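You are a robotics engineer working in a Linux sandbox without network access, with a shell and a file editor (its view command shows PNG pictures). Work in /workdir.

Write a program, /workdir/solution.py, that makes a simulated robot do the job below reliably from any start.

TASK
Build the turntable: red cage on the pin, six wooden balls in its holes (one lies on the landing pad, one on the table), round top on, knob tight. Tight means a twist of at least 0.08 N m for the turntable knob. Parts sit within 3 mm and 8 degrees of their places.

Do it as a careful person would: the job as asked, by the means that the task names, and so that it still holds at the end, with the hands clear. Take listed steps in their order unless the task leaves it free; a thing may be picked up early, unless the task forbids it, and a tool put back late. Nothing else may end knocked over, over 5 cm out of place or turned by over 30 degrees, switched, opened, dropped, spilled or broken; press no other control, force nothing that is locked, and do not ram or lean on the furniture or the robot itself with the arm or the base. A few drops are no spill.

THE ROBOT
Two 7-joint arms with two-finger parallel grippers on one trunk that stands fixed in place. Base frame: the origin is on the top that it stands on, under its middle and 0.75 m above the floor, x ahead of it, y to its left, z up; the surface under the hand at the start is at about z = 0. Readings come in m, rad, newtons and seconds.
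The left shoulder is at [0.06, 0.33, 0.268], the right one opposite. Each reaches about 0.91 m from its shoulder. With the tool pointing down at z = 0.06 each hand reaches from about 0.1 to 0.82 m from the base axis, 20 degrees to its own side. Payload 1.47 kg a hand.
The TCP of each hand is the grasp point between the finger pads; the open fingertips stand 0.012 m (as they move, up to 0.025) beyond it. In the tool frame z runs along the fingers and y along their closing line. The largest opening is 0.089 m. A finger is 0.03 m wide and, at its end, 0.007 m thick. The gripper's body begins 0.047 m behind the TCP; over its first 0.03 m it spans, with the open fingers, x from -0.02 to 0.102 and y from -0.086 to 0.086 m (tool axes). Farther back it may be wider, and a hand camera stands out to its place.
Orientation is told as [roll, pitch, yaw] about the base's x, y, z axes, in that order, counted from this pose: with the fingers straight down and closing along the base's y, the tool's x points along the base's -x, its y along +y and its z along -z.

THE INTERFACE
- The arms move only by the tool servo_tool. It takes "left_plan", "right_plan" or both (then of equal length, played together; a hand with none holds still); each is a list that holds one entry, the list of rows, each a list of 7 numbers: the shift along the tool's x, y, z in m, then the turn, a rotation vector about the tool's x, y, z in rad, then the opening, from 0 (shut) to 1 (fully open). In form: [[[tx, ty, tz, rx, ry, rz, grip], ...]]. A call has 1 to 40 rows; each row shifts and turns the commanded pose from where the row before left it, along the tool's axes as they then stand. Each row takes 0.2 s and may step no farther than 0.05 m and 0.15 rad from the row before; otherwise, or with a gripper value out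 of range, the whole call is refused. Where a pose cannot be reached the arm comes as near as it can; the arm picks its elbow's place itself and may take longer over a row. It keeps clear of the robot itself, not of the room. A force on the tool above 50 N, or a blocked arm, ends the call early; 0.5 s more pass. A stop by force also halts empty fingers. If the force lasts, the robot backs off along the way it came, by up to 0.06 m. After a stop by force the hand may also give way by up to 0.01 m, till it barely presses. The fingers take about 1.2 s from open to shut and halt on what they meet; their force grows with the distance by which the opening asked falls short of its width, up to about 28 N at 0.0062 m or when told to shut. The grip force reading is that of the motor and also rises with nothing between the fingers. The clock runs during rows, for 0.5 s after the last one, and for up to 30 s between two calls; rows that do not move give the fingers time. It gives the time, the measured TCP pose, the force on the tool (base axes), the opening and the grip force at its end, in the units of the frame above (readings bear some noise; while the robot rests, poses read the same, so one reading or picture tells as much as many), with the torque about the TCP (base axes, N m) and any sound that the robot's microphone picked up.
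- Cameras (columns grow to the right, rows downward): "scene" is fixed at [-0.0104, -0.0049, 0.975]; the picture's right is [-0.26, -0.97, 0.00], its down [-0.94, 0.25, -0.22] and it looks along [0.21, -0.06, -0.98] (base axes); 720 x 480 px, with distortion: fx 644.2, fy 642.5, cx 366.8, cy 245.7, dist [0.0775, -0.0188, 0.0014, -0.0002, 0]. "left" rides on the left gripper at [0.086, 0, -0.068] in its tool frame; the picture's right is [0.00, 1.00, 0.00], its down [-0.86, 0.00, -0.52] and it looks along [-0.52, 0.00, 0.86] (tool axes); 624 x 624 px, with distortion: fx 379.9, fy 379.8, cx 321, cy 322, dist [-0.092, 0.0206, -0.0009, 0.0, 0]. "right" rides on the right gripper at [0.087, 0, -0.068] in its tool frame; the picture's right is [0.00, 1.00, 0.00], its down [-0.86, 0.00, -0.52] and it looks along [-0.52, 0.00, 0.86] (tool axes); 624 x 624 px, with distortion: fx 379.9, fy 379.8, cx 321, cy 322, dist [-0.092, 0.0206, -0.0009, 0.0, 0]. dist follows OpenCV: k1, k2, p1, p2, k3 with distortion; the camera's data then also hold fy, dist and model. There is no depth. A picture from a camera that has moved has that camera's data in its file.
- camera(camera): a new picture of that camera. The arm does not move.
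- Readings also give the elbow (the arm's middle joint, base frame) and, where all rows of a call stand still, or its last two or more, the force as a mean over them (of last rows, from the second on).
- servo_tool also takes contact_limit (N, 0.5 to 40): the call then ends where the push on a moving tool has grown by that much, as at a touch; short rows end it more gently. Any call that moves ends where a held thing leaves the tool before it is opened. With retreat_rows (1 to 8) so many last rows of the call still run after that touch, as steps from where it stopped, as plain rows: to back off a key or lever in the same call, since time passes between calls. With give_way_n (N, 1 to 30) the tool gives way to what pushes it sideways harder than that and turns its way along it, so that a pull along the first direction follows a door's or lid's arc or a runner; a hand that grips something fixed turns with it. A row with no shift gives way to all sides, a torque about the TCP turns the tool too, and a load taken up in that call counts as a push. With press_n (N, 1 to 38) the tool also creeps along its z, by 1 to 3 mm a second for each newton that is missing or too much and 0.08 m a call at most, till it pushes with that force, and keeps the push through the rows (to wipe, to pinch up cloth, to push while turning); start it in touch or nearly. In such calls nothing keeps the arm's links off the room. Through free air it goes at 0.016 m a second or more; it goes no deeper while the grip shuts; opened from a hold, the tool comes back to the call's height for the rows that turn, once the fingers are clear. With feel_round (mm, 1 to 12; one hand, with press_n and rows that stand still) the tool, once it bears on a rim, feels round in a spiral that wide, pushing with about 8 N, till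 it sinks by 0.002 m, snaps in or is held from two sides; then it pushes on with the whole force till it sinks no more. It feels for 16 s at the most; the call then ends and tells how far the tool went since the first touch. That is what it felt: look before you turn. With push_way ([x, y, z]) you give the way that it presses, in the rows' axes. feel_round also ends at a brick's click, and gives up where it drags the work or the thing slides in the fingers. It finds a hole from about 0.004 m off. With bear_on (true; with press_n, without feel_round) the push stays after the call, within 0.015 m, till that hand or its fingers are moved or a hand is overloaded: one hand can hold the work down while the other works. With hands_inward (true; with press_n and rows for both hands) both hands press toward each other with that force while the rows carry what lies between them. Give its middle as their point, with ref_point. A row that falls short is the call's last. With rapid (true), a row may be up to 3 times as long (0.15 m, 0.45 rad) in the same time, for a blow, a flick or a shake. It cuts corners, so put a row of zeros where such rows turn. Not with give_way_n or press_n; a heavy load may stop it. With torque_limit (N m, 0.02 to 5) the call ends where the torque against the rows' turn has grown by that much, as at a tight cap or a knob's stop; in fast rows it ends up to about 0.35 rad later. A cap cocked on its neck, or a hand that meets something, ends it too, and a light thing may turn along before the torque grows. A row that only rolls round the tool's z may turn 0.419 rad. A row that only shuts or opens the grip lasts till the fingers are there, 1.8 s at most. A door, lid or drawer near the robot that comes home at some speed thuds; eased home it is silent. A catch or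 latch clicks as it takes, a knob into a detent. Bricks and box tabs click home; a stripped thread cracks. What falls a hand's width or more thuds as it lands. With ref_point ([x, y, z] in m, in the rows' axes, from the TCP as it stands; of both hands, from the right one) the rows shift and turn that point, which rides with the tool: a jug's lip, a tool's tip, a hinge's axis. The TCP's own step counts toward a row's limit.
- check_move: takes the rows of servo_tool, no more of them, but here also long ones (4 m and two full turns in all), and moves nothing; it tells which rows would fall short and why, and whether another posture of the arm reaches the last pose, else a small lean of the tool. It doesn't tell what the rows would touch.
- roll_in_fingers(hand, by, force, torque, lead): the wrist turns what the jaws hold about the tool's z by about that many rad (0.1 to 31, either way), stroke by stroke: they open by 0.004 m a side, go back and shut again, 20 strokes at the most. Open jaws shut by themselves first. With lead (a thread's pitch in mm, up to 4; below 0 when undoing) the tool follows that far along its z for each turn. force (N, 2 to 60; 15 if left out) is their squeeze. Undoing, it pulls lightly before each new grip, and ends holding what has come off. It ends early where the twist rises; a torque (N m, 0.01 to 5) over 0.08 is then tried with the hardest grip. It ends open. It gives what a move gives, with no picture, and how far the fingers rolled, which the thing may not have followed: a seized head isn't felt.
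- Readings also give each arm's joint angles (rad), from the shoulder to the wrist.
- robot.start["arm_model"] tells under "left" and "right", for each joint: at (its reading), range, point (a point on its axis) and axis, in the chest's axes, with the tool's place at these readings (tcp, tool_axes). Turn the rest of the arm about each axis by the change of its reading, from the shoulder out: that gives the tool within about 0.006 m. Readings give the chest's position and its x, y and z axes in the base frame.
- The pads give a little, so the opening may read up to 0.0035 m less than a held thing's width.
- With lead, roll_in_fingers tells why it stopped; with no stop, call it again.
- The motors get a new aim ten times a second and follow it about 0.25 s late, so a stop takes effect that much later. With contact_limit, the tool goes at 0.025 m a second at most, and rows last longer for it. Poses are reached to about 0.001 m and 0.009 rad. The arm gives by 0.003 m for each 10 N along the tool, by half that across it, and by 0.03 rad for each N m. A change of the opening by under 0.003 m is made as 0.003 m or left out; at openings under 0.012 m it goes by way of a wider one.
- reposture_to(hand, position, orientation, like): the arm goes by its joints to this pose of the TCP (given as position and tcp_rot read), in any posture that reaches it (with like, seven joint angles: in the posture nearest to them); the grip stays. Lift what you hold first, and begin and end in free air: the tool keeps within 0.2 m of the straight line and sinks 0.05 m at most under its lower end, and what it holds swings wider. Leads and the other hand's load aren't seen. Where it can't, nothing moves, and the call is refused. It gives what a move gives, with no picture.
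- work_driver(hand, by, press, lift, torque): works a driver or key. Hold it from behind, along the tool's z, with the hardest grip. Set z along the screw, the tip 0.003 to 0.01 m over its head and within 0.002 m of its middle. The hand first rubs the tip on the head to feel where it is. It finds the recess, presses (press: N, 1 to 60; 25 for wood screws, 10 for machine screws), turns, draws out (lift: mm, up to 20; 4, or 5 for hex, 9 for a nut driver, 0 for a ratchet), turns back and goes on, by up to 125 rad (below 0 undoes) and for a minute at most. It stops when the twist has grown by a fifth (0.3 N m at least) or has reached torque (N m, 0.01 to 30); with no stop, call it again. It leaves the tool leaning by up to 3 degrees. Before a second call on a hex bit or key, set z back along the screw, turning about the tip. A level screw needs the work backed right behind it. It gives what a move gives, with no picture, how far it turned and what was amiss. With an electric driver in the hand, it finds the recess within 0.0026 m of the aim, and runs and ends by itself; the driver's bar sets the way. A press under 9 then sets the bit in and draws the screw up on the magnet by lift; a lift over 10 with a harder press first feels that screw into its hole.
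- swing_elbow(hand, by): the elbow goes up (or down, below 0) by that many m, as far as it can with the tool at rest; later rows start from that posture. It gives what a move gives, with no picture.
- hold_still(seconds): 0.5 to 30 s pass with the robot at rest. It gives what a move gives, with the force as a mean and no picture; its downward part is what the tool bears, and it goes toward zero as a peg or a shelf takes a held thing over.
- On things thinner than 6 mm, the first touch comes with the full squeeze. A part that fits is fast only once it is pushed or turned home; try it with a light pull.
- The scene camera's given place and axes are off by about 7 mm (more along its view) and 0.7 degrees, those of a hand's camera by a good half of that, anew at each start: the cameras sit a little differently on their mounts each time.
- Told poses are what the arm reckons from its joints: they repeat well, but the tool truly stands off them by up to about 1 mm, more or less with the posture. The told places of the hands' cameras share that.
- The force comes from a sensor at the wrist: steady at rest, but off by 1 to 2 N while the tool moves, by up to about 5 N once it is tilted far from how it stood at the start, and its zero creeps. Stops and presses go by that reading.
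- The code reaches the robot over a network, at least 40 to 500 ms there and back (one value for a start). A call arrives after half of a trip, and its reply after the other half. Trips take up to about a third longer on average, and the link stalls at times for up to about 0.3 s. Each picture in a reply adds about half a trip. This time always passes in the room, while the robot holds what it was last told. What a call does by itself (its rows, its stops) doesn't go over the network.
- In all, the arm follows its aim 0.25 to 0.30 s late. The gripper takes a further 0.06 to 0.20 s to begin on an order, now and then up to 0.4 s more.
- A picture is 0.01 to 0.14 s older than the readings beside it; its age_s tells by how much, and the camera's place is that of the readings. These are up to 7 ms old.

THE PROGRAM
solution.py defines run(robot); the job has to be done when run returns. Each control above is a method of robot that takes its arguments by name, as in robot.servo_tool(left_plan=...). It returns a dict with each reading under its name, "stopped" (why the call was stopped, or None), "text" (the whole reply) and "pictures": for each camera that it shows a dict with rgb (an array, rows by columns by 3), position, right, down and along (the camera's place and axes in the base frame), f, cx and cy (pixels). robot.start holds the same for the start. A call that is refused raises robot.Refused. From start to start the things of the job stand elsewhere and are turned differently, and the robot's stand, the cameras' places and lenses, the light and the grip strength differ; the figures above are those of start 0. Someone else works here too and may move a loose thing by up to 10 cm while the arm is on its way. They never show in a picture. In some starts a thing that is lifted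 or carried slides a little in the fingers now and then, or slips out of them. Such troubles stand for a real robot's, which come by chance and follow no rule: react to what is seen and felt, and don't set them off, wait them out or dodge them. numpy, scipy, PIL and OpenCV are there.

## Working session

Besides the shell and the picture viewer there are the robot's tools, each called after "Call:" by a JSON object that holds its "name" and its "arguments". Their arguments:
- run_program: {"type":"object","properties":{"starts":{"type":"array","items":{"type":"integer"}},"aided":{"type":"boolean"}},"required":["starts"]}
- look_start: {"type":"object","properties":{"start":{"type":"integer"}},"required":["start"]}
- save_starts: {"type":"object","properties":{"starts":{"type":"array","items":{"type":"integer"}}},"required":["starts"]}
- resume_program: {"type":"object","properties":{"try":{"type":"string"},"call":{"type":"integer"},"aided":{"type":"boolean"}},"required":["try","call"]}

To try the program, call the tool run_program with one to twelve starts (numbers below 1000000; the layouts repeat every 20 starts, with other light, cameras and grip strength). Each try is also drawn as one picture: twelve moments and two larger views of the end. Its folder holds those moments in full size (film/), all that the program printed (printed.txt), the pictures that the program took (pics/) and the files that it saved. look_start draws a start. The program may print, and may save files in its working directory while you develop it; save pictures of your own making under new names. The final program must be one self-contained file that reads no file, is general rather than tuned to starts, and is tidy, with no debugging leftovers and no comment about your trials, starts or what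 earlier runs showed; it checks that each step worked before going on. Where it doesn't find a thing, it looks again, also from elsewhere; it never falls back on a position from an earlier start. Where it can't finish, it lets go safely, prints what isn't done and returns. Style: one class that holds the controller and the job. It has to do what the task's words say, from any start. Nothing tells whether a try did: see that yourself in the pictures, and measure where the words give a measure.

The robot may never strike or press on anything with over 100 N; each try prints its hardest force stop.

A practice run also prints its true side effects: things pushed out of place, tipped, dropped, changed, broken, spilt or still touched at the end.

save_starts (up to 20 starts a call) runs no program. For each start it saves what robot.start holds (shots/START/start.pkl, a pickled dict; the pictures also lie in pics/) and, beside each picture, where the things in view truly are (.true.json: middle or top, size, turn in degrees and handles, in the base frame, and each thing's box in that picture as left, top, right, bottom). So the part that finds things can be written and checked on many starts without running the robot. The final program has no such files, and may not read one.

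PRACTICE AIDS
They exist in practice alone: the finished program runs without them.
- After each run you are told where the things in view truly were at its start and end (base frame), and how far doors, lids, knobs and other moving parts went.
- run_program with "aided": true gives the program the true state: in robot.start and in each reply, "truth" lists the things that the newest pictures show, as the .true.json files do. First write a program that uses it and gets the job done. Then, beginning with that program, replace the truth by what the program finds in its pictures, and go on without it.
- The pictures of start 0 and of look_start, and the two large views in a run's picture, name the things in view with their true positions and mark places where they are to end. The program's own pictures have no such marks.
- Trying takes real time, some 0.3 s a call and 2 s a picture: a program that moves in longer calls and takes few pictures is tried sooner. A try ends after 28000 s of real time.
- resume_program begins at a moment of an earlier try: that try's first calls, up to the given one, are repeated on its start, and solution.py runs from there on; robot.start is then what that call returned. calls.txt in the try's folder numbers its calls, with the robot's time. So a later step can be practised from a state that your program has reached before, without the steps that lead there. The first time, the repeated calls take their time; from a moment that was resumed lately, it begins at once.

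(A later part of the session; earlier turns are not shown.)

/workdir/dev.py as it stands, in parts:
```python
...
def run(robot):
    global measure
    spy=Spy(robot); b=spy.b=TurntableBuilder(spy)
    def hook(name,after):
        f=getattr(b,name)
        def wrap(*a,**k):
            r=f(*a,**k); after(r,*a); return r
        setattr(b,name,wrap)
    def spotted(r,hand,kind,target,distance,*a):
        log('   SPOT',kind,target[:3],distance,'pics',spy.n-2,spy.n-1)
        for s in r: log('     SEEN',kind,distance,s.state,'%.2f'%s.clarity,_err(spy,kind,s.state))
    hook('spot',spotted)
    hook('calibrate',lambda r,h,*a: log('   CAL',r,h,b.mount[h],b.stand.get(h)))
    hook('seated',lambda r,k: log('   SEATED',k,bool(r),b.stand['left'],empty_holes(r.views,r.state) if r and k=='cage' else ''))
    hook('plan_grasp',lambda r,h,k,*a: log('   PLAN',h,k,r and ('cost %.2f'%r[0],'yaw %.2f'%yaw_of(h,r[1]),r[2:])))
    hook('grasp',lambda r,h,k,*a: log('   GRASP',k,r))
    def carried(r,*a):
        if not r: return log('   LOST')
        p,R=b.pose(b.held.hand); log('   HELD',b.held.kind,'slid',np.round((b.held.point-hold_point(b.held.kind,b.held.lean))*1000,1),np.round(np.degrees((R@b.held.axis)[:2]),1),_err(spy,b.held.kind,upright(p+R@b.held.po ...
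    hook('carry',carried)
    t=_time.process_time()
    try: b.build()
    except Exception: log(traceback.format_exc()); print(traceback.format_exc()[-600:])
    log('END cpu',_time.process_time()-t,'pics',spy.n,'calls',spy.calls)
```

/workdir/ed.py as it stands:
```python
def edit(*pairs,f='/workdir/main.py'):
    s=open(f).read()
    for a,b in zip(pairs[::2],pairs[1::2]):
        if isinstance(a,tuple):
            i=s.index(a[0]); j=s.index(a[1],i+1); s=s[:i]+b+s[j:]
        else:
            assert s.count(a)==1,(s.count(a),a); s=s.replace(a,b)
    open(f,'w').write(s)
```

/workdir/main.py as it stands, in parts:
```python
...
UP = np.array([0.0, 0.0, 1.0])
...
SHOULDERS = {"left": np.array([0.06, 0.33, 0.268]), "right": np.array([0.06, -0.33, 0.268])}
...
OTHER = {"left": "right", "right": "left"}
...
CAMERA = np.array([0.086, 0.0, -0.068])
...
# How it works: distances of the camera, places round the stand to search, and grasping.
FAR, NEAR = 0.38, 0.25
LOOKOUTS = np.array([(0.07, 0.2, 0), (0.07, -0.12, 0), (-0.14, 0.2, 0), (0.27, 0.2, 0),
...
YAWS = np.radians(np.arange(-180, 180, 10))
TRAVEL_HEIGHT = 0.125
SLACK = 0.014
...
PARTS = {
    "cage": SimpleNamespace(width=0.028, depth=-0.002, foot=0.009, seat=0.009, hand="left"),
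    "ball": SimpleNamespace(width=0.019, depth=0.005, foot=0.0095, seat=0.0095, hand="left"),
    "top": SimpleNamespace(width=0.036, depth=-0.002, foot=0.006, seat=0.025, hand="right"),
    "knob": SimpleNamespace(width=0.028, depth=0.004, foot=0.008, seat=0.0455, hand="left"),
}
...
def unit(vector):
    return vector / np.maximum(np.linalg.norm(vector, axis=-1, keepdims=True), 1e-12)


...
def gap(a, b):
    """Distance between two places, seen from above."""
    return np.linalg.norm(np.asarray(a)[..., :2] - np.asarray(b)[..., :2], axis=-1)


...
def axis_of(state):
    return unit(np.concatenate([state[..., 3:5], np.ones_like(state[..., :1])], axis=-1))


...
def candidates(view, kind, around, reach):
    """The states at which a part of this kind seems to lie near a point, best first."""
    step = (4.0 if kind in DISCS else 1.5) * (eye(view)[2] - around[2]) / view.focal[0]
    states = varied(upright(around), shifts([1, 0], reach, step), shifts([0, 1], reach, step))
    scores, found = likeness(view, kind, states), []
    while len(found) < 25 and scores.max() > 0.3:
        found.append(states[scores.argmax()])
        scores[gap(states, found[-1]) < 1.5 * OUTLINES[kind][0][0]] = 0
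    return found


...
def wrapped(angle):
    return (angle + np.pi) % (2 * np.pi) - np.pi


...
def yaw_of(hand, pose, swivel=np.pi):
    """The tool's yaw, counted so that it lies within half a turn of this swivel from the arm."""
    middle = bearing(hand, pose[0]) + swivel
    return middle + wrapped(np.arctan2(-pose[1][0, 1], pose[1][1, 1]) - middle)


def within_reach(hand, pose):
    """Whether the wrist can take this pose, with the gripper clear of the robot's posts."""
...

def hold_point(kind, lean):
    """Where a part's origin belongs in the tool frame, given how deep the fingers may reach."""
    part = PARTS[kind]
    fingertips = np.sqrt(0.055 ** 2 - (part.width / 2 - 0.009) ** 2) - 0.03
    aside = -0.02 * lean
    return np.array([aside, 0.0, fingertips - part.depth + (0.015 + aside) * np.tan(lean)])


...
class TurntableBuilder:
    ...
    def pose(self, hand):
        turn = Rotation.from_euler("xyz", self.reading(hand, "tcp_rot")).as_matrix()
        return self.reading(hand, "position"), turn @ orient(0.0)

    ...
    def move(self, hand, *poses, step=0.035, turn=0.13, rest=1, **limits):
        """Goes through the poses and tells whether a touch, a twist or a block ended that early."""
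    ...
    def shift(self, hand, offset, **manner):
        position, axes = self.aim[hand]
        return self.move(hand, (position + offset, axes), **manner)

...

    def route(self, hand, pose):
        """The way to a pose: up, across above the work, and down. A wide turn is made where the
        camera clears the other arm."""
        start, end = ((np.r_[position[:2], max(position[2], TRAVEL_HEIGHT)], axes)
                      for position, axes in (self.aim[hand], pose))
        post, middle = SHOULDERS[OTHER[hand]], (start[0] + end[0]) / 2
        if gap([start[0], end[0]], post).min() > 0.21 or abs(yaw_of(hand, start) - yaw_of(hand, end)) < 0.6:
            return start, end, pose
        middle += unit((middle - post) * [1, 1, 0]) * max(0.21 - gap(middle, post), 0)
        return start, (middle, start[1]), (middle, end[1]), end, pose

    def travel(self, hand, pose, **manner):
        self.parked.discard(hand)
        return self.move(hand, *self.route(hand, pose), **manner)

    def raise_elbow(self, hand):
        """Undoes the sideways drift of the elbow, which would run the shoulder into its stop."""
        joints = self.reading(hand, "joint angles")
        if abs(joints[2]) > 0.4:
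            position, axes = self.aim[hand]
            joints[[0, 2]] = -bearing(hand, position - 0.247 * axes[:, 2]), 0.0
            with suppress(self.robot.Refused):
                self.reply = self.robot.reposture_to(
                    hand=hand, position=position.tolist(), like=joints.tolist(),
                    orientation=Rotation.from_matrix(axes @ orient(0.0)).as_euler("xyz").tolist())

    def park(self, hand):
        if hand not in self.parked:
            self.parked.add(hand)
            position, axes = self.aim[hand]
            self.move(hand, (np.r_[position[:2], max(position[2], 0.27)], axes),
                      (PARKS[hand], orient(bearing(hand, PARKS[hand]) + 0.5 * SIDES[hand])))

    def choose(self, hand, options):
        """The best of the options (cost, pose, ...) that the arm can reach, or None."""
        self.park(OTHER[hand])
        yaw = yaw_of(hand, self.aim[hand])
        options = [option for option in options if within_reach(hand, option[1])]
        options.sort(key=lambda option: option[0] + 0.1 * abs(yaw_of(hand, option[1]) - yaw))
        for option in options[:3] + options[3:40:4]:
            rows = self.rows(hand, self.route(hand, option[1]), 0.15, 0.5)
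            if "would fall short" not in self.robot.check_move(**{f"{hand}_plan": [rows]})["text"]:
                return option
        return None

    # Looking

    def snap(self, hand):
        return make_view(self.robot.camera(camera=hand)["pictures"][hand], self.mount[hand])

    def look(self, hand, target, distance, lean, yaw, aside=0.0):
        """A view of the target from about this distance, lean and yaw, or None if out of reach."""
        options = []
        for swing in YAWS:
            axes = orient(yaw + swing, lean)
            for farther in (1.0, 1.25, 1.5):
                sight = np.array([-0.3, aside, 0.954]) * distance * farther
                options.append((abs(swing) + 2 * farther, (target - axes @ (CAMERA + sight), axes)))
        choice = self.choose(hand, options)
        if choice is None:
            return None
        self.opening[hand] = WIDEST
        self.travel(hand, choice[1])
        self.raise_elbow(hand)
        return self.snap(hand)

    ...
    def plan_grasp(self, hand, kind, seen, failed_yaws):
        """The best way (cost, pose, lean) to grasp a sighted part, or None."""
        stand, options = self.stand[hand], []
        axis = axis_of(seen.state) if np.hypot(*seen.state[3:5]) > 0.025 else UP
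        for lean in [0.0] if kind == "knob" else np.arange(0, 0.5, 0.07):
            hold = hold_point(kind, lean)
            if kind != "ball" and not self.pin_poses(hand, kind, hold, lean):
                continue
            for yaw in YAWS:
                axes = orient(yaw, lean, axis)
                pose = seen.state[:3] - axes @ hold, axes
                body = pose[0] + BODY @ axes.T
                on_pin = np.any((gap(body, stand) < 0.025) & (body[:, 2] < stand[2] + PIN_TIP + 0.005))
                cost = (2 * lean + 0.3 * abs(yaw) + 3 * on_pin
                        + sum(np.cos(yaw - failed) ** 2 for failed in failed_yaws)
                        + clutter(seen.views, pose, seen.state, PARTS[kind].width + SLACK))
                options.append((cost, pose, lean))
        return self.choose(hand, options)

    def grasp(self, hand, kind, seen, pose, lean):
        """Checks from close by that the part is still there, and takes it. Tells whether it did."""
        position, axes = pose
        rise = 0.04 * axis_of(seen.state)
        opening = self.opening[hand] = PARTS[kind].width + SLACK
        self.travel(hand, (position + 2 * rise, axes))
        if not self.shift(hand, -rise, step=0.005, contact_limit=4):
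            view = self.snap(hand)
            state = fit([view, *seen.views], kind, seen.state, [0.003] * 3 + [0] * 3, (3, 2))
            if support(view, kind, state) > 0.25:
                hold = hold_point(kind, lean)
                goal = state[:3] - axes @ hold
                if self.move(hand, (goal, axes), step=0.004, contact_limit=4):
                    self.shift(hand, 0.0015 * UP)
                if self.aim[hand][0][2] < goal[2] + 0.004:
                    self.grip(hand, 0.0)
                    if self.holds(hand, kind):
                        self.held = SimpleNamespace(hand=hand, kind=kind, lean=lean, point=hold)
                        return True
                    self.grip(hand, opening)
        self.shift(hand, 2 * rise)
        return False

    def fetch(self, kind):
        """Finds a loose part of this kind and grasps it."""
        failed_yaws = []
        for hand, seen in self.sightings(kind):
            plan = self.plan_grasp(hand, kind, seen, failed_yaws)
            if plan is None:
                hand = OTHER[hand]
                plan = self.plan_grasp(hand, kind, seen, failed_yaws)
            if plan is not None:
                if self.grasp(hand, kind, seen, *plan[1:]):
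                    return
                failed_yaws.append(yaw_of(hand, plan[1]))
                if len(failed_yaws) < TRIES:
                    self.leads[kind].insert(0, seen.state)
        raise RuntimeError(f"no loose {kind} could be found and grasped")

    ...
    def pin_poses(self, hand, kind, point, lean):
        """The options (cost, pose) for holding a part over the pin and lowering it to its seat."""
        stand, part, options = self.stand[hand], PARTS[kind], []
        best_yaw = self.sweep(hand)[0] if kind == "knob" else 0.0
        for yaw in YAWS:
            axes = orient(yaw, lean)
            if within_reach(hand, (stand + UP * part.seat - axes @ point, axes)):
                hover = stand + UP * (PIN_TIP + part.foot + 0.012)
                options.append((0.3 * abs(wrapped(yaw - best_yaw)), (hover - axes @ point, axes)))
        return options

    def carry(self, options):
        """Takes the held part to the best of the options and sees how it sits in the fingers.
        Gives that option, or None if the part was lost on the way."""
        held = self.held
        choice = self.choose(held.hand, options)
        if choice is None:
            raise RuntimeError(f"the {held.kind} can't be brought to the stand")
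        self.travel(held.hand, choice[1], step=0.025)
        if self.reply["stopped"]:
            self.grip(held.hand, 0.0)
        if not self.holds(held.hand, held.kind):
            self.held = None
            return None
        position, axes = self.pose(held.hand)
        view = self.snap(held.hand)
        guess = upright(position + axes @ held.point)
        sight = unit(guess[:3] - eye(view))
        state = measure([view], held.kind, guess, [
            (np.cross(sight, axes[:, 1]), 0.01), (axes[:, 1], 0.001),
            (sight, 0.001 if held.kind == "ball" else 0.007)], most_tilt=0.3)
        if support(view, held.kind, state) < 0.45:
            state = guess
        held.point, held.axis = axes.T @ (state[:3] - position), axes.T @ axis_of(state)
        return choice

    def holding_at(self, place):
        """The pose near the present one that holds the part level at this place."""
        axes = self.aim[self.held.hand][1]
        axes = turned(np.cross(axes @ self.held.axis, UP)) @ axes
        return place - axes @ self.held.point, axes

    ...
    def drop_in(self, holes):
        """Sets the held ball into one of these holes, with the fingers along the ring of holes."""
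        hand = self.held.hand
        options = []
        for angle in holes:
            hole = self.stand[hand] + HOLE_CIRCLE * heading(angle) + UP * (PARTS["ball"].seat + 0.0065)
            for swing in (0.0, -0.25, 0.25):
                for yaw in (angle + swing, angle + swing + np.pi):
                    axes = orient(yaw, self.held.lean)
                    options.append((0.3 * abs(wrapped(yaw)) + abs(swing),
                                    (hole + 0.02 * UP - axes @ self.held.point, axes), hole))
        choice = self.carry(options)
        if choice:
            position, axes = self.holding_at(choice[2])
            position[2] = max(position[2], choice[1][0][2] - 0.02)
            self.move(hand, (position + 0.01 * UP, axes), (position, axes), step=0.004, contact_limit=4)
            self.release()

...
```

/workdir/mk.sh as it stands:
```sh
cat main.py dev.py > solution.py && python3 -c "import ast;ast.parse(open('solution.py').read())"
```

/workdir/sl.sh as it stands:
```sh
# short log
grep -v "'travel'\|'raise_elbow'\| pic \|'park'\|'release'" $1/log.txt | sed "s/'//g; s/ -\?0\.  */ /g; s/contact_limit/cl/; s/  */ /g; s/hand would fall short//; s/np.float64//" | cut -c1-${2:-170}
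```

```bash
cd /workdir && sh sl.sh runs/013_start19 200 | grep  "SEATED\|SEEN cage\|GRASP\|SPOT\|CHECKFAIL\|LOST" | cut -c1-150 | tail -70; tail -20 runs/013_start19/log.txt | cut -c1-200
```

```text
 SEEN cage 0.25 [ 0.2111 -0.0024 0.0142 0.011 0.0063 -0.3115] 0.99 err [ 1.1 -0.4 1.2] tilt 0
 GRASP cage True
 SPOT cage [ 0.2107 -0.2403 0.0484] 0.2 pics 16 17
 SEEN cage 0.2 [ 0.2115 -0.2402 0.0478 0.0011 0.0039 -0.3095] 0.76 err [ 1.5 -0.2 0.8] tilt 0
 SEATED cage True [ 0.211 -0.2403 0.0394] [-0.3095 0.7377 1.7849 2.8321 3.8793 4.9265]
 SPOT cage [ 0.211 -0.2403 0.0484] 0.2 pics 18 19
 SEEN cage 0.2 [ 0.2114 -0.2399 0.048 0.0017 0.0016 -0.3099] 0.78 err [1.4 0.1 1. ] tilt 0
 SEATED cage True [ 0.211 -0.2403 0.0394] [-0.3099 0.7372 1.7844 2.8316 3.8788 4.926 ]
 SPOT ball [ 0.281 -0.0403 0.016 ] 0.38 pics 20 21
 SPOT ball [ 0.4053 -0.0741 0.0307] 0.25 pics 22 23
 GRASP ball True
 SPOT cage [ 0.211 -0.2403 0.0484] 0.2 pics 26 27
 SEEN cage 0.2 [ 0.2114 -0.24 0.0481 0.0022 0.0033 -0.3107] 0.76 err [ 1.4 1.1] tilt 0
 SEATED cage True [ 0.211 -0.2403 0.0394] [0.7365 1.7837 2.8309 3.8781 4.9253]
 SPOT ball [0.2278 0.1441 0.0119] 0.25 pics 28 29
 GRASP ball True
 SPOT cage [ 0.211 -0.2403 0.0484] 0.2 pics 32 33
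 SEEN cage 0.2 [ 0.2115 -0.2403 0.0475 -0.0005 0.0066 -0.3108] 0.70 err [ 1.5 -0.3 0.5] tilt 0
 SEATED cage True [ 0.211 -0.2403 0.0394] [0.7364 1.7836 3.878 4.9252]
 SPOT ball [ 0.1635 -0.1366 0.0159] 0.25 pics 34 35
 GRASP ball True
 SPOT cage [ 0.211 -0.2403 0.0484] 0.2 pics 38 39
 SEEN cage 0.2 [ 0.2114 -0.2402 0.0475 -0.0002 0.0047 -0.3111] 0.68 err [ 1.4 -0.2 0.5] tilt 0
 SEATED cage True [ 0.211 -0.2403 0.0394] [1.7833 3.8777 4.9249]
 SPOT ball [ 0.2114 -0.1364 0.0159] 0.25 pics 40 41
 GRASP ball True
 SPOT cage [ 0.211 -0.2403 0.0484] 0.2 pics 44 45
 SEEN cage 0.2 [ 0.2115 -0.2401 0.0477 0.0001 0.0055 -0.3095] 0.66 err [ 1.5 -0.1 0.7] tilt 0
 SEATED cage True [ 0.211 -0.2403 0.0394] [3.8793 4.9265]
 SPOT ball [ 0.2189 -0.2796 0.0369] 0.25 pics 46 47
 SPOT ball [ 0.1634 -0.0926 0.0163] 0.25 pics 48 49
 GRASP ball True
 SPOT cage [ 0.211 -0.2403 0.0484] 0.2 pics 52 53
 SEEN cage 0.2 [ 0.2115 -0.2401 0.0476 -0.0002 0.0038 -0.3087] 0.64 err [ 1.5 -0.1 0.6] tilt 0
 SEATED cage True [ 0.2111 -0.2402 0.0394] [3.88]
 SPOT ball [ 0.4268 -0.04 0.0223] 0.25 pics 54 55
 SPOT ball [ 0.4884 -0.3196 0.0219] 0.25 pics 56 57
 SPOT ball [ 0.2811 -0.0402 0.016 ] 0.38 pics 58 59
 SPOT ball [ 0.2112 -0.0924 0.0155] 0.25 pics 60 61
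 GRASP ball True
#272 CHECKFAIL choose<look<spot<seated<load_balls left : row 4, 5, 6, 7, 8, 9, 10, 11, 12, 13 (row 4: the arm would meet the other arm; short by 0.0 m
#273 CHECKFAIL choose<look<spot<seated<load_balls left : row 4, 5, 6, 7, 8 (row 4: the arm would meet the other arm; short by 0.0 m and 0.314 rad; ano
#274 CHECKFAIL choose<look<spot<seated<load_balls left : row 4, 5, 6, 7, 8, 9, 10, 11, 12, 13, 14 (row 4: the arm would meet the other arm; short by 0
#275 CHECKFAIL choose<look<spot<seated<load_balls left : row 4, 5, 6, 7, 8 (row 4: the arm would meet the other arm; short by 0.0 m and 0.401 rad; ano
#276 CHECKFAIL choose<look<spot<seated<load_balls left : row 4, 5, 6, 7, 8, 9, 10, 11, 12, 13, 14, 15 (row 4: the arm would meet the other arm; short 
#277 CHECKFAIL choose<look<spot<seated<load_balls left : row 4, 5, 6, 7, 8, 9 (row 4: the arm would meet the other arm; short by 0.0 m and 0.436 rad; 
#278 CHECKFAIL choose<look<spot<seated<load_balls left : row 4, 5, 6, 7, 8, 9 (row 4: the arm would meet the other arm; short by 0.0 m and 0.489 rad; 
#279 CHECKFAIL choose<look<spot<seated<load_balls left : row 4, 5, 6, 7, 8, 9, 10, 11, 12, 13 (row 4: the arm would meet the other arm; short by 0.0 m
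#280 CHECKFAIL choose<look<spot<seated<load_balls left : row 4, 5, 6, 7, 8, 9, 10, 11, 12, 13 (row 4: the arm would meet the other arm; short by 0.0 m
#281 CHECKFAIL choose<look<spot<seated<load_balls left : row 4, 5, 6, 7, 8, 9, 10, 11, 12, 13 (row 4: the arm would meet the other arm; short by 0.0 m
#282 CHECKFAIL choose<look<spot<seated<load_balls left : row 4, 5, 6, 7, 8, 9, 10, 11, 12 (row 4: the arm would meet the other arm; short by 0.0 m and
#283 CHECKFAIL choose<look<spot<seated<load_balls left : row 4, 5, 6, 7, 8, 9, 10, 11, 12, 13 (row 4: the arm would meet the other arm; short by 0.0 m
#284 CHECKFAIL choose<look<spot<seated<load_balls left : row 4, 5, 6, 7, 8, 9, 10, 11, 12 (row 4: the arm would meet the other arm; short by 0.0 m and
 SPOT cage [ 0.2111 -0.2402 0.0484] 0.2 pics 63 64
 SEATED cage False [ 0.2111 -0.2402 0.0394] 
#288 CHECKFAIL choose<look<spot<seated<load_balls left : row 4, 5, 6, 7, 8, 9, 10, 11, 12, 13 (row 4: the arm would meet the other arm; short by 0.0 m
#289 CHECKFAIL choose<look<spot<seated<load_balls left : row 4, 5, 6, 7, 8 (row 4: the arm would meet the other arm; short by 0.0 m and 0.314 rad; ano
#290 CHECKFAIL choose<look<spot<seated<load_balls left : row 4, 5, 6, 7, 8, 9, 10, 11, 12, 13, 14 (row 4: the arm would meet the other arm; short by 0
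#291 CHECKFAIL choose<look<spot<seated<load_balls left : row 4, 5, 6, 7, 8 (row 4: the arm would meet the other arm; short by 0.0 m and 0.401 rad; ano
#292 CHECKFAIL choose<look<spot<seated<load_balls left : row 4, 5, 6, 7, 8, 9, 10, 11, 12, 13, 14, 15 (row 4: the arm would meet the other arm; short 
#293 CHECKFAIL choose<look<spot<seated<load_balls left : row 4, 5, 6, 7, 8, 9 (row 4: the arm would meet the other arm; short by 0.0 m and 0.436 rad; 
#294 CHECKFAIL choose<look<spot<seated<load_balls left : row 4, 5, 6, 7, 8, 9 (row 4: the arm would meet the other arm; short by 0.0 m and 0.489 rad; 
#295 CHECKFAIL choose<look<spot<seated<load_balls left : row 4, 5, 6, 7, 8, 9, 10, 11, 12, 13 (row 4: the arm would meet the other arm; short by 0.0 m
#296 CHECKFAIL choose<look<spot<seated<load_balls left : row 4, 5, 6, 7, 8, 9, 10, 11, 12, 13 (row 4: the arm would meet the other arm; short by 0.0 m
#297 CHECKFAIL choose<look<spot<seated<load_balls left : row 4, 5, 6, 7, 8, 9, 10, 11, 12, 13 (row 4: the arm would meet the other arm; short by 0.0 m
#298 CHECKFAIL choose<look<spot<seated<load_balls left : row 4, 5, 6, 7, 8, 9, 10, 11, 12 (row 4: the arm would meet the other arm; short by 0.0 m and
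#299 CHECKFAIL choose<look<spot<seated<load_balls left : row 4, 5, 6, 7, 8, 9, 10, 11, 12, 13 (row 4: the arm would meet the other arm; short by 0.0 m
#300 CHECKFAIL choose<look<spot<seated<load_balls left : row 4, 5, 6, 7, 8, 9, 10, 11, 12 (row 4: the arm would meet the other arm; short by 0.0 m and
 SPOT cage [ 0.2111 -0.2402 0.0484] 0.2 pics 64 65
 SEATED cage False [ 0.2111 -0.2402 0.0394] 
   SEATED cage False [ 0.2111 -0.2402  0.0394] 
#286 t=553.6 l [0.2212, -0.206, 0.1732] [0.002, -0.304, -0.613] F [0.0, 0.1, 0.1] Tz -0.01 w 0.0889 0.0 j7 -2.166 ['travel', 'look', 'spot']   
#287 pic 65 left snap<look<spot<seated<load_balls
#288 CHECKFAIL choose<look<spot<seated<load_balls left hand would fall short: row 4, 5, 6, 7, 8, 9, 10, 11, 12, 13 (row 4: the arm would meet the other arm; short by 0.0 m and 0.332 rad; another postu
#289 CHECKFAIL choose<look<spot<seated<load_balls left hand would fall short: row 4, 5, 6, 7, 8 (row 4: the arm would meet the other arm; short by 0.0 m and 0.314 rad; another posture of the arm reach
#290 CHECKFAIL choose<look<spot<seated<load_balls left hand would fall short: row 4, 5, 6, 7, 8, 9, 10, 11, 12, 13, 14 (row 4: the arm would meet the other arm; short by 0.0 m and 0.384 rad; another p
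#291 CHECKFAIL choose<look<spot<seated<load_balls left hand would fall short: row 4, 5, 6, 7, 8 (row 4: the arm would meet the other arm; short by 0.0 m and 0.401 rad; another posture of the arm reach
#292 CHECKFAIL choose<look<spot<seated<load_balls left hand would fall short: row 4, 5, 6, 7, 8, 9, 10, 11, 12, 13, 14, 15 (row 4: the arm would meet the other arm; short by 0.0 m and 0.332 rad; anoth
#293 CHECKFAIL choose<look<spot<seated<load_balls left hand would fall short: row 4, 5, 6, 7, 8, 9 (row 4: the arm would meet the other arm; short by 0.0 m and 0.436 rad; another posture of the arm re
#294 CHECKFAIL choose<look<spot<seated<load_balls left hand would fall short: row 4, 5, 6, 7, 8, 9 (row 4: the arm would meet the other arm; short by 0.0 m and 0.489 rad; another posture of the arm re
#295 CHECKFAIL choose<look<spot<seated<load_balls left hand would fall short: row 4, 5, 6, 7, 8, 9, 10, 11, 12, 13 (row 4: the arm would meet the other arm; short by 0.0 m and 0.436 rad; another postu
#296 CHECKFAIL choose<look<spot<seated<load_balls left hand would fall short: row 4, 5, 6, 7, 8, 9, 10, 11, 12, 13 (row 4: the arm would meet the other arm; short by 0.0 m and 0.384 rad; another postu
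#297 CHECKFAIL choose<look<spot<seated<load_balls left hand would fall short: row 4, 5, 6, 7, 8, 9, 10, 11, 12, 13 (row 4: the arm would meet the other arm; short by 0.0 m and 0.349 rad; another postu
#298 CHECKFAIL choose<look<spot<seated<load_balls left hand would fall short: row 4, 5, 6, 7, 8, 9, 10, 11, 12 (row 4: the arm would meet the other arm; short by 0.0 m and 0.436 rad; another posture o
#299 CHECKFAIL choose<look<spot<seated<load_balls left hand would fall short: row 4, 5, 6, 7, 8, 9, 10, 11, 12, 13 (row 4: the arm would meet the other arm; short by 0.0 m and 0.297 rad; another postu
#300 CHECKFAIL choose<look<spot<seated<load_balls left hand would fall short: row 4, 5, 6, 7, 8, 9, 10, 11, 12 (row 4: the arm would meet the other arm; short by 0.0 m and 0.349 rad; another posture o
   SPOT cage [ 0.2111 -0.2402  0.0484] 0.2 pics 64 65
   SEATED cage False [ 0.2111 -0.2402  0.0394] 
#301 t=562.4 l [0.2997, 0.2405, 0.3001] [-0.002, 0.0, 0.14] F [0.0, -0.4, 0.3] Tz 0.0 w 0.0889 0.0 j7 -2.396 ['park']   
END cpu 34.771545374 pics 66 calls 301
```

```bash
cd /workdir && python3 - <<'EOF'
from ed import edit
edit(('    def route(self','    def raise_elbow('),'''    def routes(self, hand, pose):
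        """The ways to a pose: up, across above the work, and down. Near the other arm, a wide
        turn is made where the camera has room for it."""
        start, end = ((np.r_[position[:2], max(position[2], TRAVEL_HEIGHT)], axes)
                      for position, axes in (self.aim[hand], pose))
        yield start, end, pose
        post, middle = SHOULDERS[OTHER[hand]], (start[0] + end[0]) / 2
        if abs(yaw_of(hand, start) - yaw_of(hand, end)) > 0.5:
            for room, height in ((0.215, middle[2]), (0.32, CLEAR_HEIGHT)):
                via = np.r_[post[:2] + unit((middle - post)[:2]) * max(room, gap(middle, post)), height]
                yield start, (via, start[1]), (via, end[1]), end, pose

''',
'max(position[2], 0.27)]','max(position[2], CLEAR_HEIGHT)]',
'TRAVEL_HEIGHT = 0.125','TRAVEL_HEIGHT, CLEAR_HEIGHT = 0.125, 0.27',
'FAR, NEAR = 0.38, 0.25','FAR, NEAR = 0.38, 0.32',
('    def choose(self','    # Looking'),'''    def choose(self, hand, options):
        """The cheapest of the options that the arm can reach, with its route, or None."""
        self.park(OTHER[hand])
        yaw = yaw_of(hand, self.aim[hand])
        options = [choice for choice in options if within_reach(hand, choice.pose)]
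        options.sort(key=lambda choice: choice.cost + 0.1 * abs(yaw_of(hand, choice.pose) - yaw))
        for choice in options[:3] + options[3:60:6]:
            for choice.route in self.routes(hand, choice.pose):
                rows = self.rows(hand, choice.route, 0.15, 0.5)
                if "would fall short" not in self.robot.check_move(**{f"{hand}_plan": [rows]})["text"]:
                    self.parked.discard(hand)
                    return choice
        return None

''',
'def hold_point(','''def option(cost, position, axes, **details):
    return SimpleNamespace(cost=cost, pose=(position, axes), **details)


def hold_point(''',
'options.append((abs(swing) + 2 * farther, (target - axes @ (CAMERA + sight), axes)))','options.append(option(abs(swing) + 2 * farther, target - axes @ (CAMERA + sight), axes))',
'self.travel(hand, choice[1])','self.move(hand, *choice.route)',
'options.append((cost, pose, lean))','options.append(option(cost, *pose, lean=lean))',
'"""The best way (cost, pose, lean) to grasp','"""The best option to grasp',
('    def grasp(self','            view = self.snap(hand)'),'''    def grasp(self, hand, kind, seen, plan):
        """Checks from close by that the part is still there, and takes it. Tells whether it did."""
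        (position, axes), lean = plan.pose, plan.lean
        opening = self.opening[hand] = PARTS[kind].width + SLACK
        self.move(hand, *plan.route[:-2], (np.r_[position[:2], CLEAR_HEIGHT - 0.02], axes))
        if not self.move(hand, (position + 0.04 * axis_of(seen.state), axes), step=0.005, contact_limit=4):
''',
'        self.shift(hand, 2 * rise)\n','        self.shift(hand, UP * (CLEAR_HEIGHT - self.aim[hand][0][2]))\n',
'self.grasp(hand, kind, seen, *plan[1:])','self.grasp(hand, kind, seen, plan)',
'yaw_of(hand, plan[1])','yaw_of(hand, plan.pose)',
'options.append((0.3 * abs(wrapped(yaw - best_yaw)), (hover - axes @ point, axes)))','options.append(option(0.3 * abs(wrapped(yaw - best_yaw)), hover - axes @ point, axes))',
'self.travel(held.hand, choice[1], step=0.025)','self.move(held.hand, *choice.route, step=0.025)',
'''options.append((0.3 * abs(wrapped(yaw)) + abs(swing),
                                    (hole + 0.02 * UP - axes @ self.held.point, axes), hole))''','''options.append(option(0.3 * abs(wrapped(yaw)) + abs(swing),
                                          hole + 0.02 * UP - axes @ self.held.point, axes, hole=hole))''',
'self.holding_at(choice[2])','self.holding_at(choice.hole)','choice[1][0][2] - 0.02','choice.pose[0][2] - 0.02',
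'scores.max() > 0.3:','scores.max() > 0.22:')
edit("('cost %.2f'%r[0],'yaw %.2f'%yaw_of(h,r[1]),r[2:])","'cost %.2f yaw %.2f lean %.2f'%(r.cost,yaw_of(h,r.pose),r.lean)",f='dev.py')
EOF
sh mk.sh
```

```text
(no output)
```

Call:
{"name": "run_program", "arguments": {"starts": [19,0,17], "aided": true}}

```text
start 19: the program ran to its end; ended at 1677 s after 948 calls; force stops 0; side effects: none; picture: runs/014_start19/film.png
truly, at the start (base frame, m): ball cage middle [0.21, -0.002, 0.013], turned -78.0 degrees; wooden ball middle [0.162, -0.092, 0.014], turned -90.0 degrees; wooden ball middle [0.162, -0.136, 0.014], turned -90.0 degrees; wooden ball middle [0.21, -0.092, 0.014], turned 90.0 degrees; wooden ball middle [0.21, -0.136, 0.014], turned 90.0 degrees; wooden ball middle [0.404, -0.074, 0.028], turned -89.0 degrees; wooden ball middle [0.227, 0.145, 0.01], turned 76.0 degrees; round top middle [0.232, -0.435, 0.017], turned 110.0 degrees; turntable knob middle [0.284, -0.118, 0.012], turned -172.0 degrees; black banana plug middle [0.493, 0.158, 0.114], turned -55.0 degrees; red banana plug middle [0.512, 0.171, 0.114], turned -55.0 degrees; green signal wire middle [0.551, 0.139, 0.097]; short black jumper wire middle [0.543, 0.08, 0.06]; green signal wire middle [0.537, 0.145, 0.088]; right arrow key middle [0.346, 0.152, 0.104], slid to -0.0 (shut 0.0, open 0.002); short white jumper wire middle [0.541, 0.078, 0.048]
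truly, at the end (base frame, m): ball cage middle [0.21, -0.241, 0.047], turned -88.0 degrees; wooden ball middle [0.212, -0.276, 0.048], turned 17.0 degrees; wooden ball middle [0.162, -0.136, 0.014], turned -90.0 degrees; wooden ball middle [0.209, -0.206, 0.048], turned 158.0 degrees; wooden ball middle [0.24, -0.222, 0.048], turned 118.0 degrees; wooden ball middle [0.241, -0.257, 0.048], turned -116.0 degrees; wooden ball middle [0.179, -0.225, 0.048], turned 50.0 degrees; round top middle [0.232, -0.435, 0.017], turned 109.0 degrees; turntable knob middle [0.284, -0.118, 0.012], turned -172.0 degrees; M key middle [0.311, 0.242, 0.104], slid to -0.0 (shut 0.0, open 0.002); N key middle [0.302, 0.256, 0.104], slid to -0.0 (shut 0.0, open 0.002); comma key middle [0.321, 0.228, 0.104], slid to -0.0 (shut 0.0, open 0.002); space key middle [0.275, 0.255, 0.104], slid to -0.0 (shut 0.0, open 0.002); B key middle [0.292, 0.269, 0.104], slid to -0.0 (shut 0.0, open 0.002); J key middle [0.325, 0.262, 0.104], slid to -0.0 (shut 0.0, open 0.002); K key middle [0.335, 0.248, 0.104], slid to -0.0 (shut 0.0, open 0.002)
truly, parts that move: right arrow key slides from 0 (shut) to 2 (open) mm: -0 at the start, -0 to -0 on the way, -0 at the end; M key slides from 0 (shut) to 2 (open) mm: -0 at the start, -0 to -0 on the way, -0 at the end; N key slides from 0 (shut) to 2 (open) mm: -0 at the start, -0 to -0 on the way, -0 at the end; comma key slides from 0 (shut) to 2 (open) mm: -0 at the start, -0 to -0 on the way, -0 at the end; space key slides from 0 (shut) to 2 (open) mm: -0 at the start, -0 to -0 on the way, -0 at the end; B key slides from 0 (shut) to 2 (open) mm: -0 at the start, -0 to -0 on the way, -0 at the end; J key slides from 0 (shut) to 2 (open) mm: -0 at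 the start, -0 to -0 on the way, -0 at the end; K key slides from 0 (shut) to 2 (open) mm: -0 at the start, -0 to -0 on the way, -0 at the end
Not done: six balls in the cage, top on, knob tight (no loose ball could be found and grasped).

start 0: the program ran to its end; ended at 1825 s after 1284 calls; force stops 3, the hardest at 63 N; side effects: none; picture: runs/014_start0/film.png
truly, at the start (base frame, m): ball cage middle [0.26, 0.048, 0.013], turned -78.0 degrees; wooden ball middle [0.212, -0.042, 0.014], turned -90.0 degrees; wooden ball middle [0.212, -0.086, 0.014], turned -90.0 degrees; wooden ball middle [0.26, -0.042, 0.014], turned 90.0 degrees; wooden ball middle [0.26, -0.086, 0.014], turned 90.0 degrees; wooden ball middle [0.445, -0.073, 0.028], turned -92.0 degrees; wooden ball middle [0.274, 0.158, 0.01], turned 93.0 degrees; round top middle [0.193, -0.379, 0.015], turned 178.0 degrees; turntable knob middle [0.319, -0.09, 0.012], turned -23.0 degrees; right arrow key middle [0.396, 0.202, 0.104], slid to -0.0 (shut 0.0, open 0.002); down arrow key middle [0.384, 0.219, 0.104], slid to -0.0 (shut 0.0, open 0.002); right shift key middle [0.408, 0.225, 0.104], slid to -0.0 (shut 0.0, open 0.002); up arrow key middle [0.373, 0.236, 0.104], slid to -0.0 (shut 0.0, open 0.002); enter key middle [0.429, 0.235, 0.104], slid to -0.0 (shut 0.0, open 0.002); slash key middle [0.39, 0.251, 0.104], slid to -0.0 (shut 0.0, open 0.002); left arrow key middle [0.361, 0.253, 0.104], slid to -0.0 (shut 0.0, open 0.002)
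truly, at the end (base frame, m): round top middle [0.193, -0.379, 0.015], turned 178.0 degrees; turntable knob middle [0.319, -0.09, 0.012], turned -23.0 degrees; craft stick middle [0.195, -0.5, 0.001], turned -78.0 degrees; turntable stand middle [0.26, -0.19, 0.045], turned -90.0 degrees; left arrow key middle [0.361, 0.253, 0.104], slid to -0.0 (shut 0.0, open 0.002); up arrow key middle [0.373, 0.236, 0.104], slid to -0.0 (shut 0.0, open 0.002); down arrow key middle [0.384, 0.219, 0.104], slid to -0.0 (shut 0.0, open 0.002); ball dish middle [0.245, -0.6, 0.018], turned -90.0 degrees; right arrow key middle [0.396, 0.202, 0.104], slid to -0.0 (shut 0.0, open 0.002); space key middle [0.325, 0.305, 0.104], slid to -0.0 (shut 0.0, open 0.002); full stop key middle [0.38, 0.265, 0.104], slid to -0.0 (shut 0.0, open 0.002); comma key middle [0.371, 0.278, 0.104], slid to -0.0 (shut 0.0, open 0.002); slash key middle [0.39, 0.251, 0.104], slid to -0.0 (shut 0.0, open 0.002); M key middle [0.361, 0.292, 0.104], slid to -0.0 (shut 0.0, open 0.002); right shift key middle [0.408, 0.225, 0.104], slid to -0.0 (shut 0.0, open 0.002); N key middle [0.352, 0.306, 0.104], slid to -0.0 (shut 0.0, open 0.002)
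truly, parts that move: right arrow key slides from 0 (shut) to 2 (open) mm: -0 at the start, -0 to -0 on the way, -0 at the end; down arrow key slides from 0 (shut) to 2 (open) mm: -0 at the start, -0 to -0 on the way, -0 at the end; right shift key slides from 0 (shut) to 2 (open) mm: -0 at the start, -0 to -0 on the way, -0 at the end; up arrow key slides from 0 (shut) to 2 (open) mm: -0 at the start, -0 to -0 on the way, -0 at the end; enter key slides from 0 (shut) to 2 (open) mm: -0 at the start, -0 to -0 on the way, -0 at the end; slash key slides from 0 (shut) to 2 (open) mm: -0 at the start, -0 to -0 on the way, -0 at the end; left arrow key slides from 0 (shut) to 2 (open) mm: -0 at the start, -0 to -0 on the way, -0 at the end; space key slides from 0 (shut) to 2 (open) mm: -0 at the start, -0 to -0 on the way, -0 at the end
Not done: top on, knob tight (no loose top could be found and grasped).

start 17: the program ran to its end; ended at 1605 s after 966 calls; force stops 0; side effects: none; picture: runs/014_start17/film.png
truly, at the start (base frame, m): ball cage middle [0.21, 0.048, 0.013], turned -78.0 degrees; wooden ball middle [0.162, -0.042, 0.014], turned -90.0 degrees; wooden ball middle [0.162, -0.086, 0.014], turned -90.0 degrees; wooden ball middle [0.21, -0.042, 0.014], turned 90.0 degrees; wooden ball middle [0.21, -0.086, 0.014], turned 90.0 degrees; wooden ball middle [0.39, -0.037, 0.028], turned -89.0 degrees; wooden ball middle [0.21, 0.173, 0.01], turned 121.0 degrees; round top middle [0.197, -0.379, 0.018], turned 39.0 degrees; turntable knob middle [0.26, -0.064, 0.012], turned -90.0 degrees; right arrow key middle [0.346, 0.202, 0.104], slid to -0.0 (shut 0.0, open 0.002); down arrow key middle [0.334, 0.219, 0.104], slid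 to -0.0 (shut 0.0, open 0.002); right shift key middle [0.358, 0.225, 0.104], slid to -0.0 (shut 0.0, open 0.002); black banana plug middle [0.493, 0.208, 0.114], turned -55.0 degrees; enter key middle [0.379, 0.235, 0.104], slid to -0.0 (shut 0.0, open 0.002); backslash key middle [0.401, 0.243, 0.104], slid to -0.0 (shut 0.0, open 0.002); up arrow key middle [0.323, 0.236, 0.104], slid to -0.0 (shut 0.0, open 0.002)
truly, at the end (base frame, m): ball cage middle [0.212, -0.19, 0.047], turned 63.0 degrees; round top middle [0.212, -0.19, 0.066], turned -150.0 degrees; turntable knob middle [0.212, -0.19, 0.084], turned -85.0 degrees; left arrow key middle [0.311, 0.253, 0.104], slid to -0.0 (shut 0.0, open 0.002); up arrow key middle [0.323, 0.236, 0.104], slid to -0.0 (shut 0.0, open 0.002); full stop key middle [0.33, 0.265, 0.104], slid to -0.0 (shut 0.0, open 0.002); down arrow key middle [0.334, 0.219, 0.104], slid to -0.0 (shut 0.0, open 0.002); slash key middle [0.34, 0.251, 0.104], slid to -0.0 (shut 0.0, open 0.002); comma key middle [0.321, 0.278, 0.104], slid to -0.0 (shut 0.0, open 0.002); M key middle [0.311, 0.292, 0.104], slid to -0.0 (shut 0.0, open 0.002); right shift key middle [0.358, 0.225, 0.104], slid to -0.0 (shut 0.0, open 0.002); right arrow key middle [0.346, 0.202, 0.104], slid to -0.0 (shut 0.0, open 0.002); semicolon key middle [0.354, 0.271, 0.104], slid to -0.0 (shut 0.0, open 0.002); L key middle [0.344, 0.284, 0.104], slid to -0.0 (shut 0.0, open 0.002); apostrophe key middle [0.363, 0.257, 0.104], slid to -0.0 (shut 0.0, open 0.002); K key middle [0.335, 0.298, 0.104], slid to -0.0 (shut 0.0, open 0.002)
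truly, parts that move: right arrow key slides from 0 (shut) to 2 (open) mm: -0 at the start, -0 to -0 on the way, -0 at the end; down arrow key slides from 0 (shut) to 2 (open) mm: -0 at the start, -0 to -0 on the way, -0 at the end; right shift key slides from 0 (shut) to 2 (open) mm: -0 at the start, -0 to -0 on the way, -0 at the end; enter key slides from 0 (shut) to 2 (open) mm: -0 at the start, -0 to -0 on the way, -0 at the end; backslash key slides from 0 (shut) to 2 (open) mm: -0 at the start, -0 to -0 on the way, -0 at the end; up arrow key slides from 0 (shut) to 2 (open) mm: -0 at the start, -0 to -0 on the way, -0 at the end; left arrow key slides from 0 (shut) to 2 (open) mm: -0 at the start, -0 to -0 on the way, -0 at the end; full stop key slides from 0 (shut) to 2 (open) mm: -0 at the start, -0 to -0 on the way, -0 at the end
The turntable is built.
```

```bash
cd /workdir; grep -c CHECKFAIL runs/014*/log.txt; sh sl.sh runs/014_start19 200 | sed -n '/SPOT top/,$p' | grep -v "look, spot" | head -75
```

```text
runs/014_start0/log.txt:302
runs/014_start17/log.txt:109
runs/014_start19/log.txt:69
```

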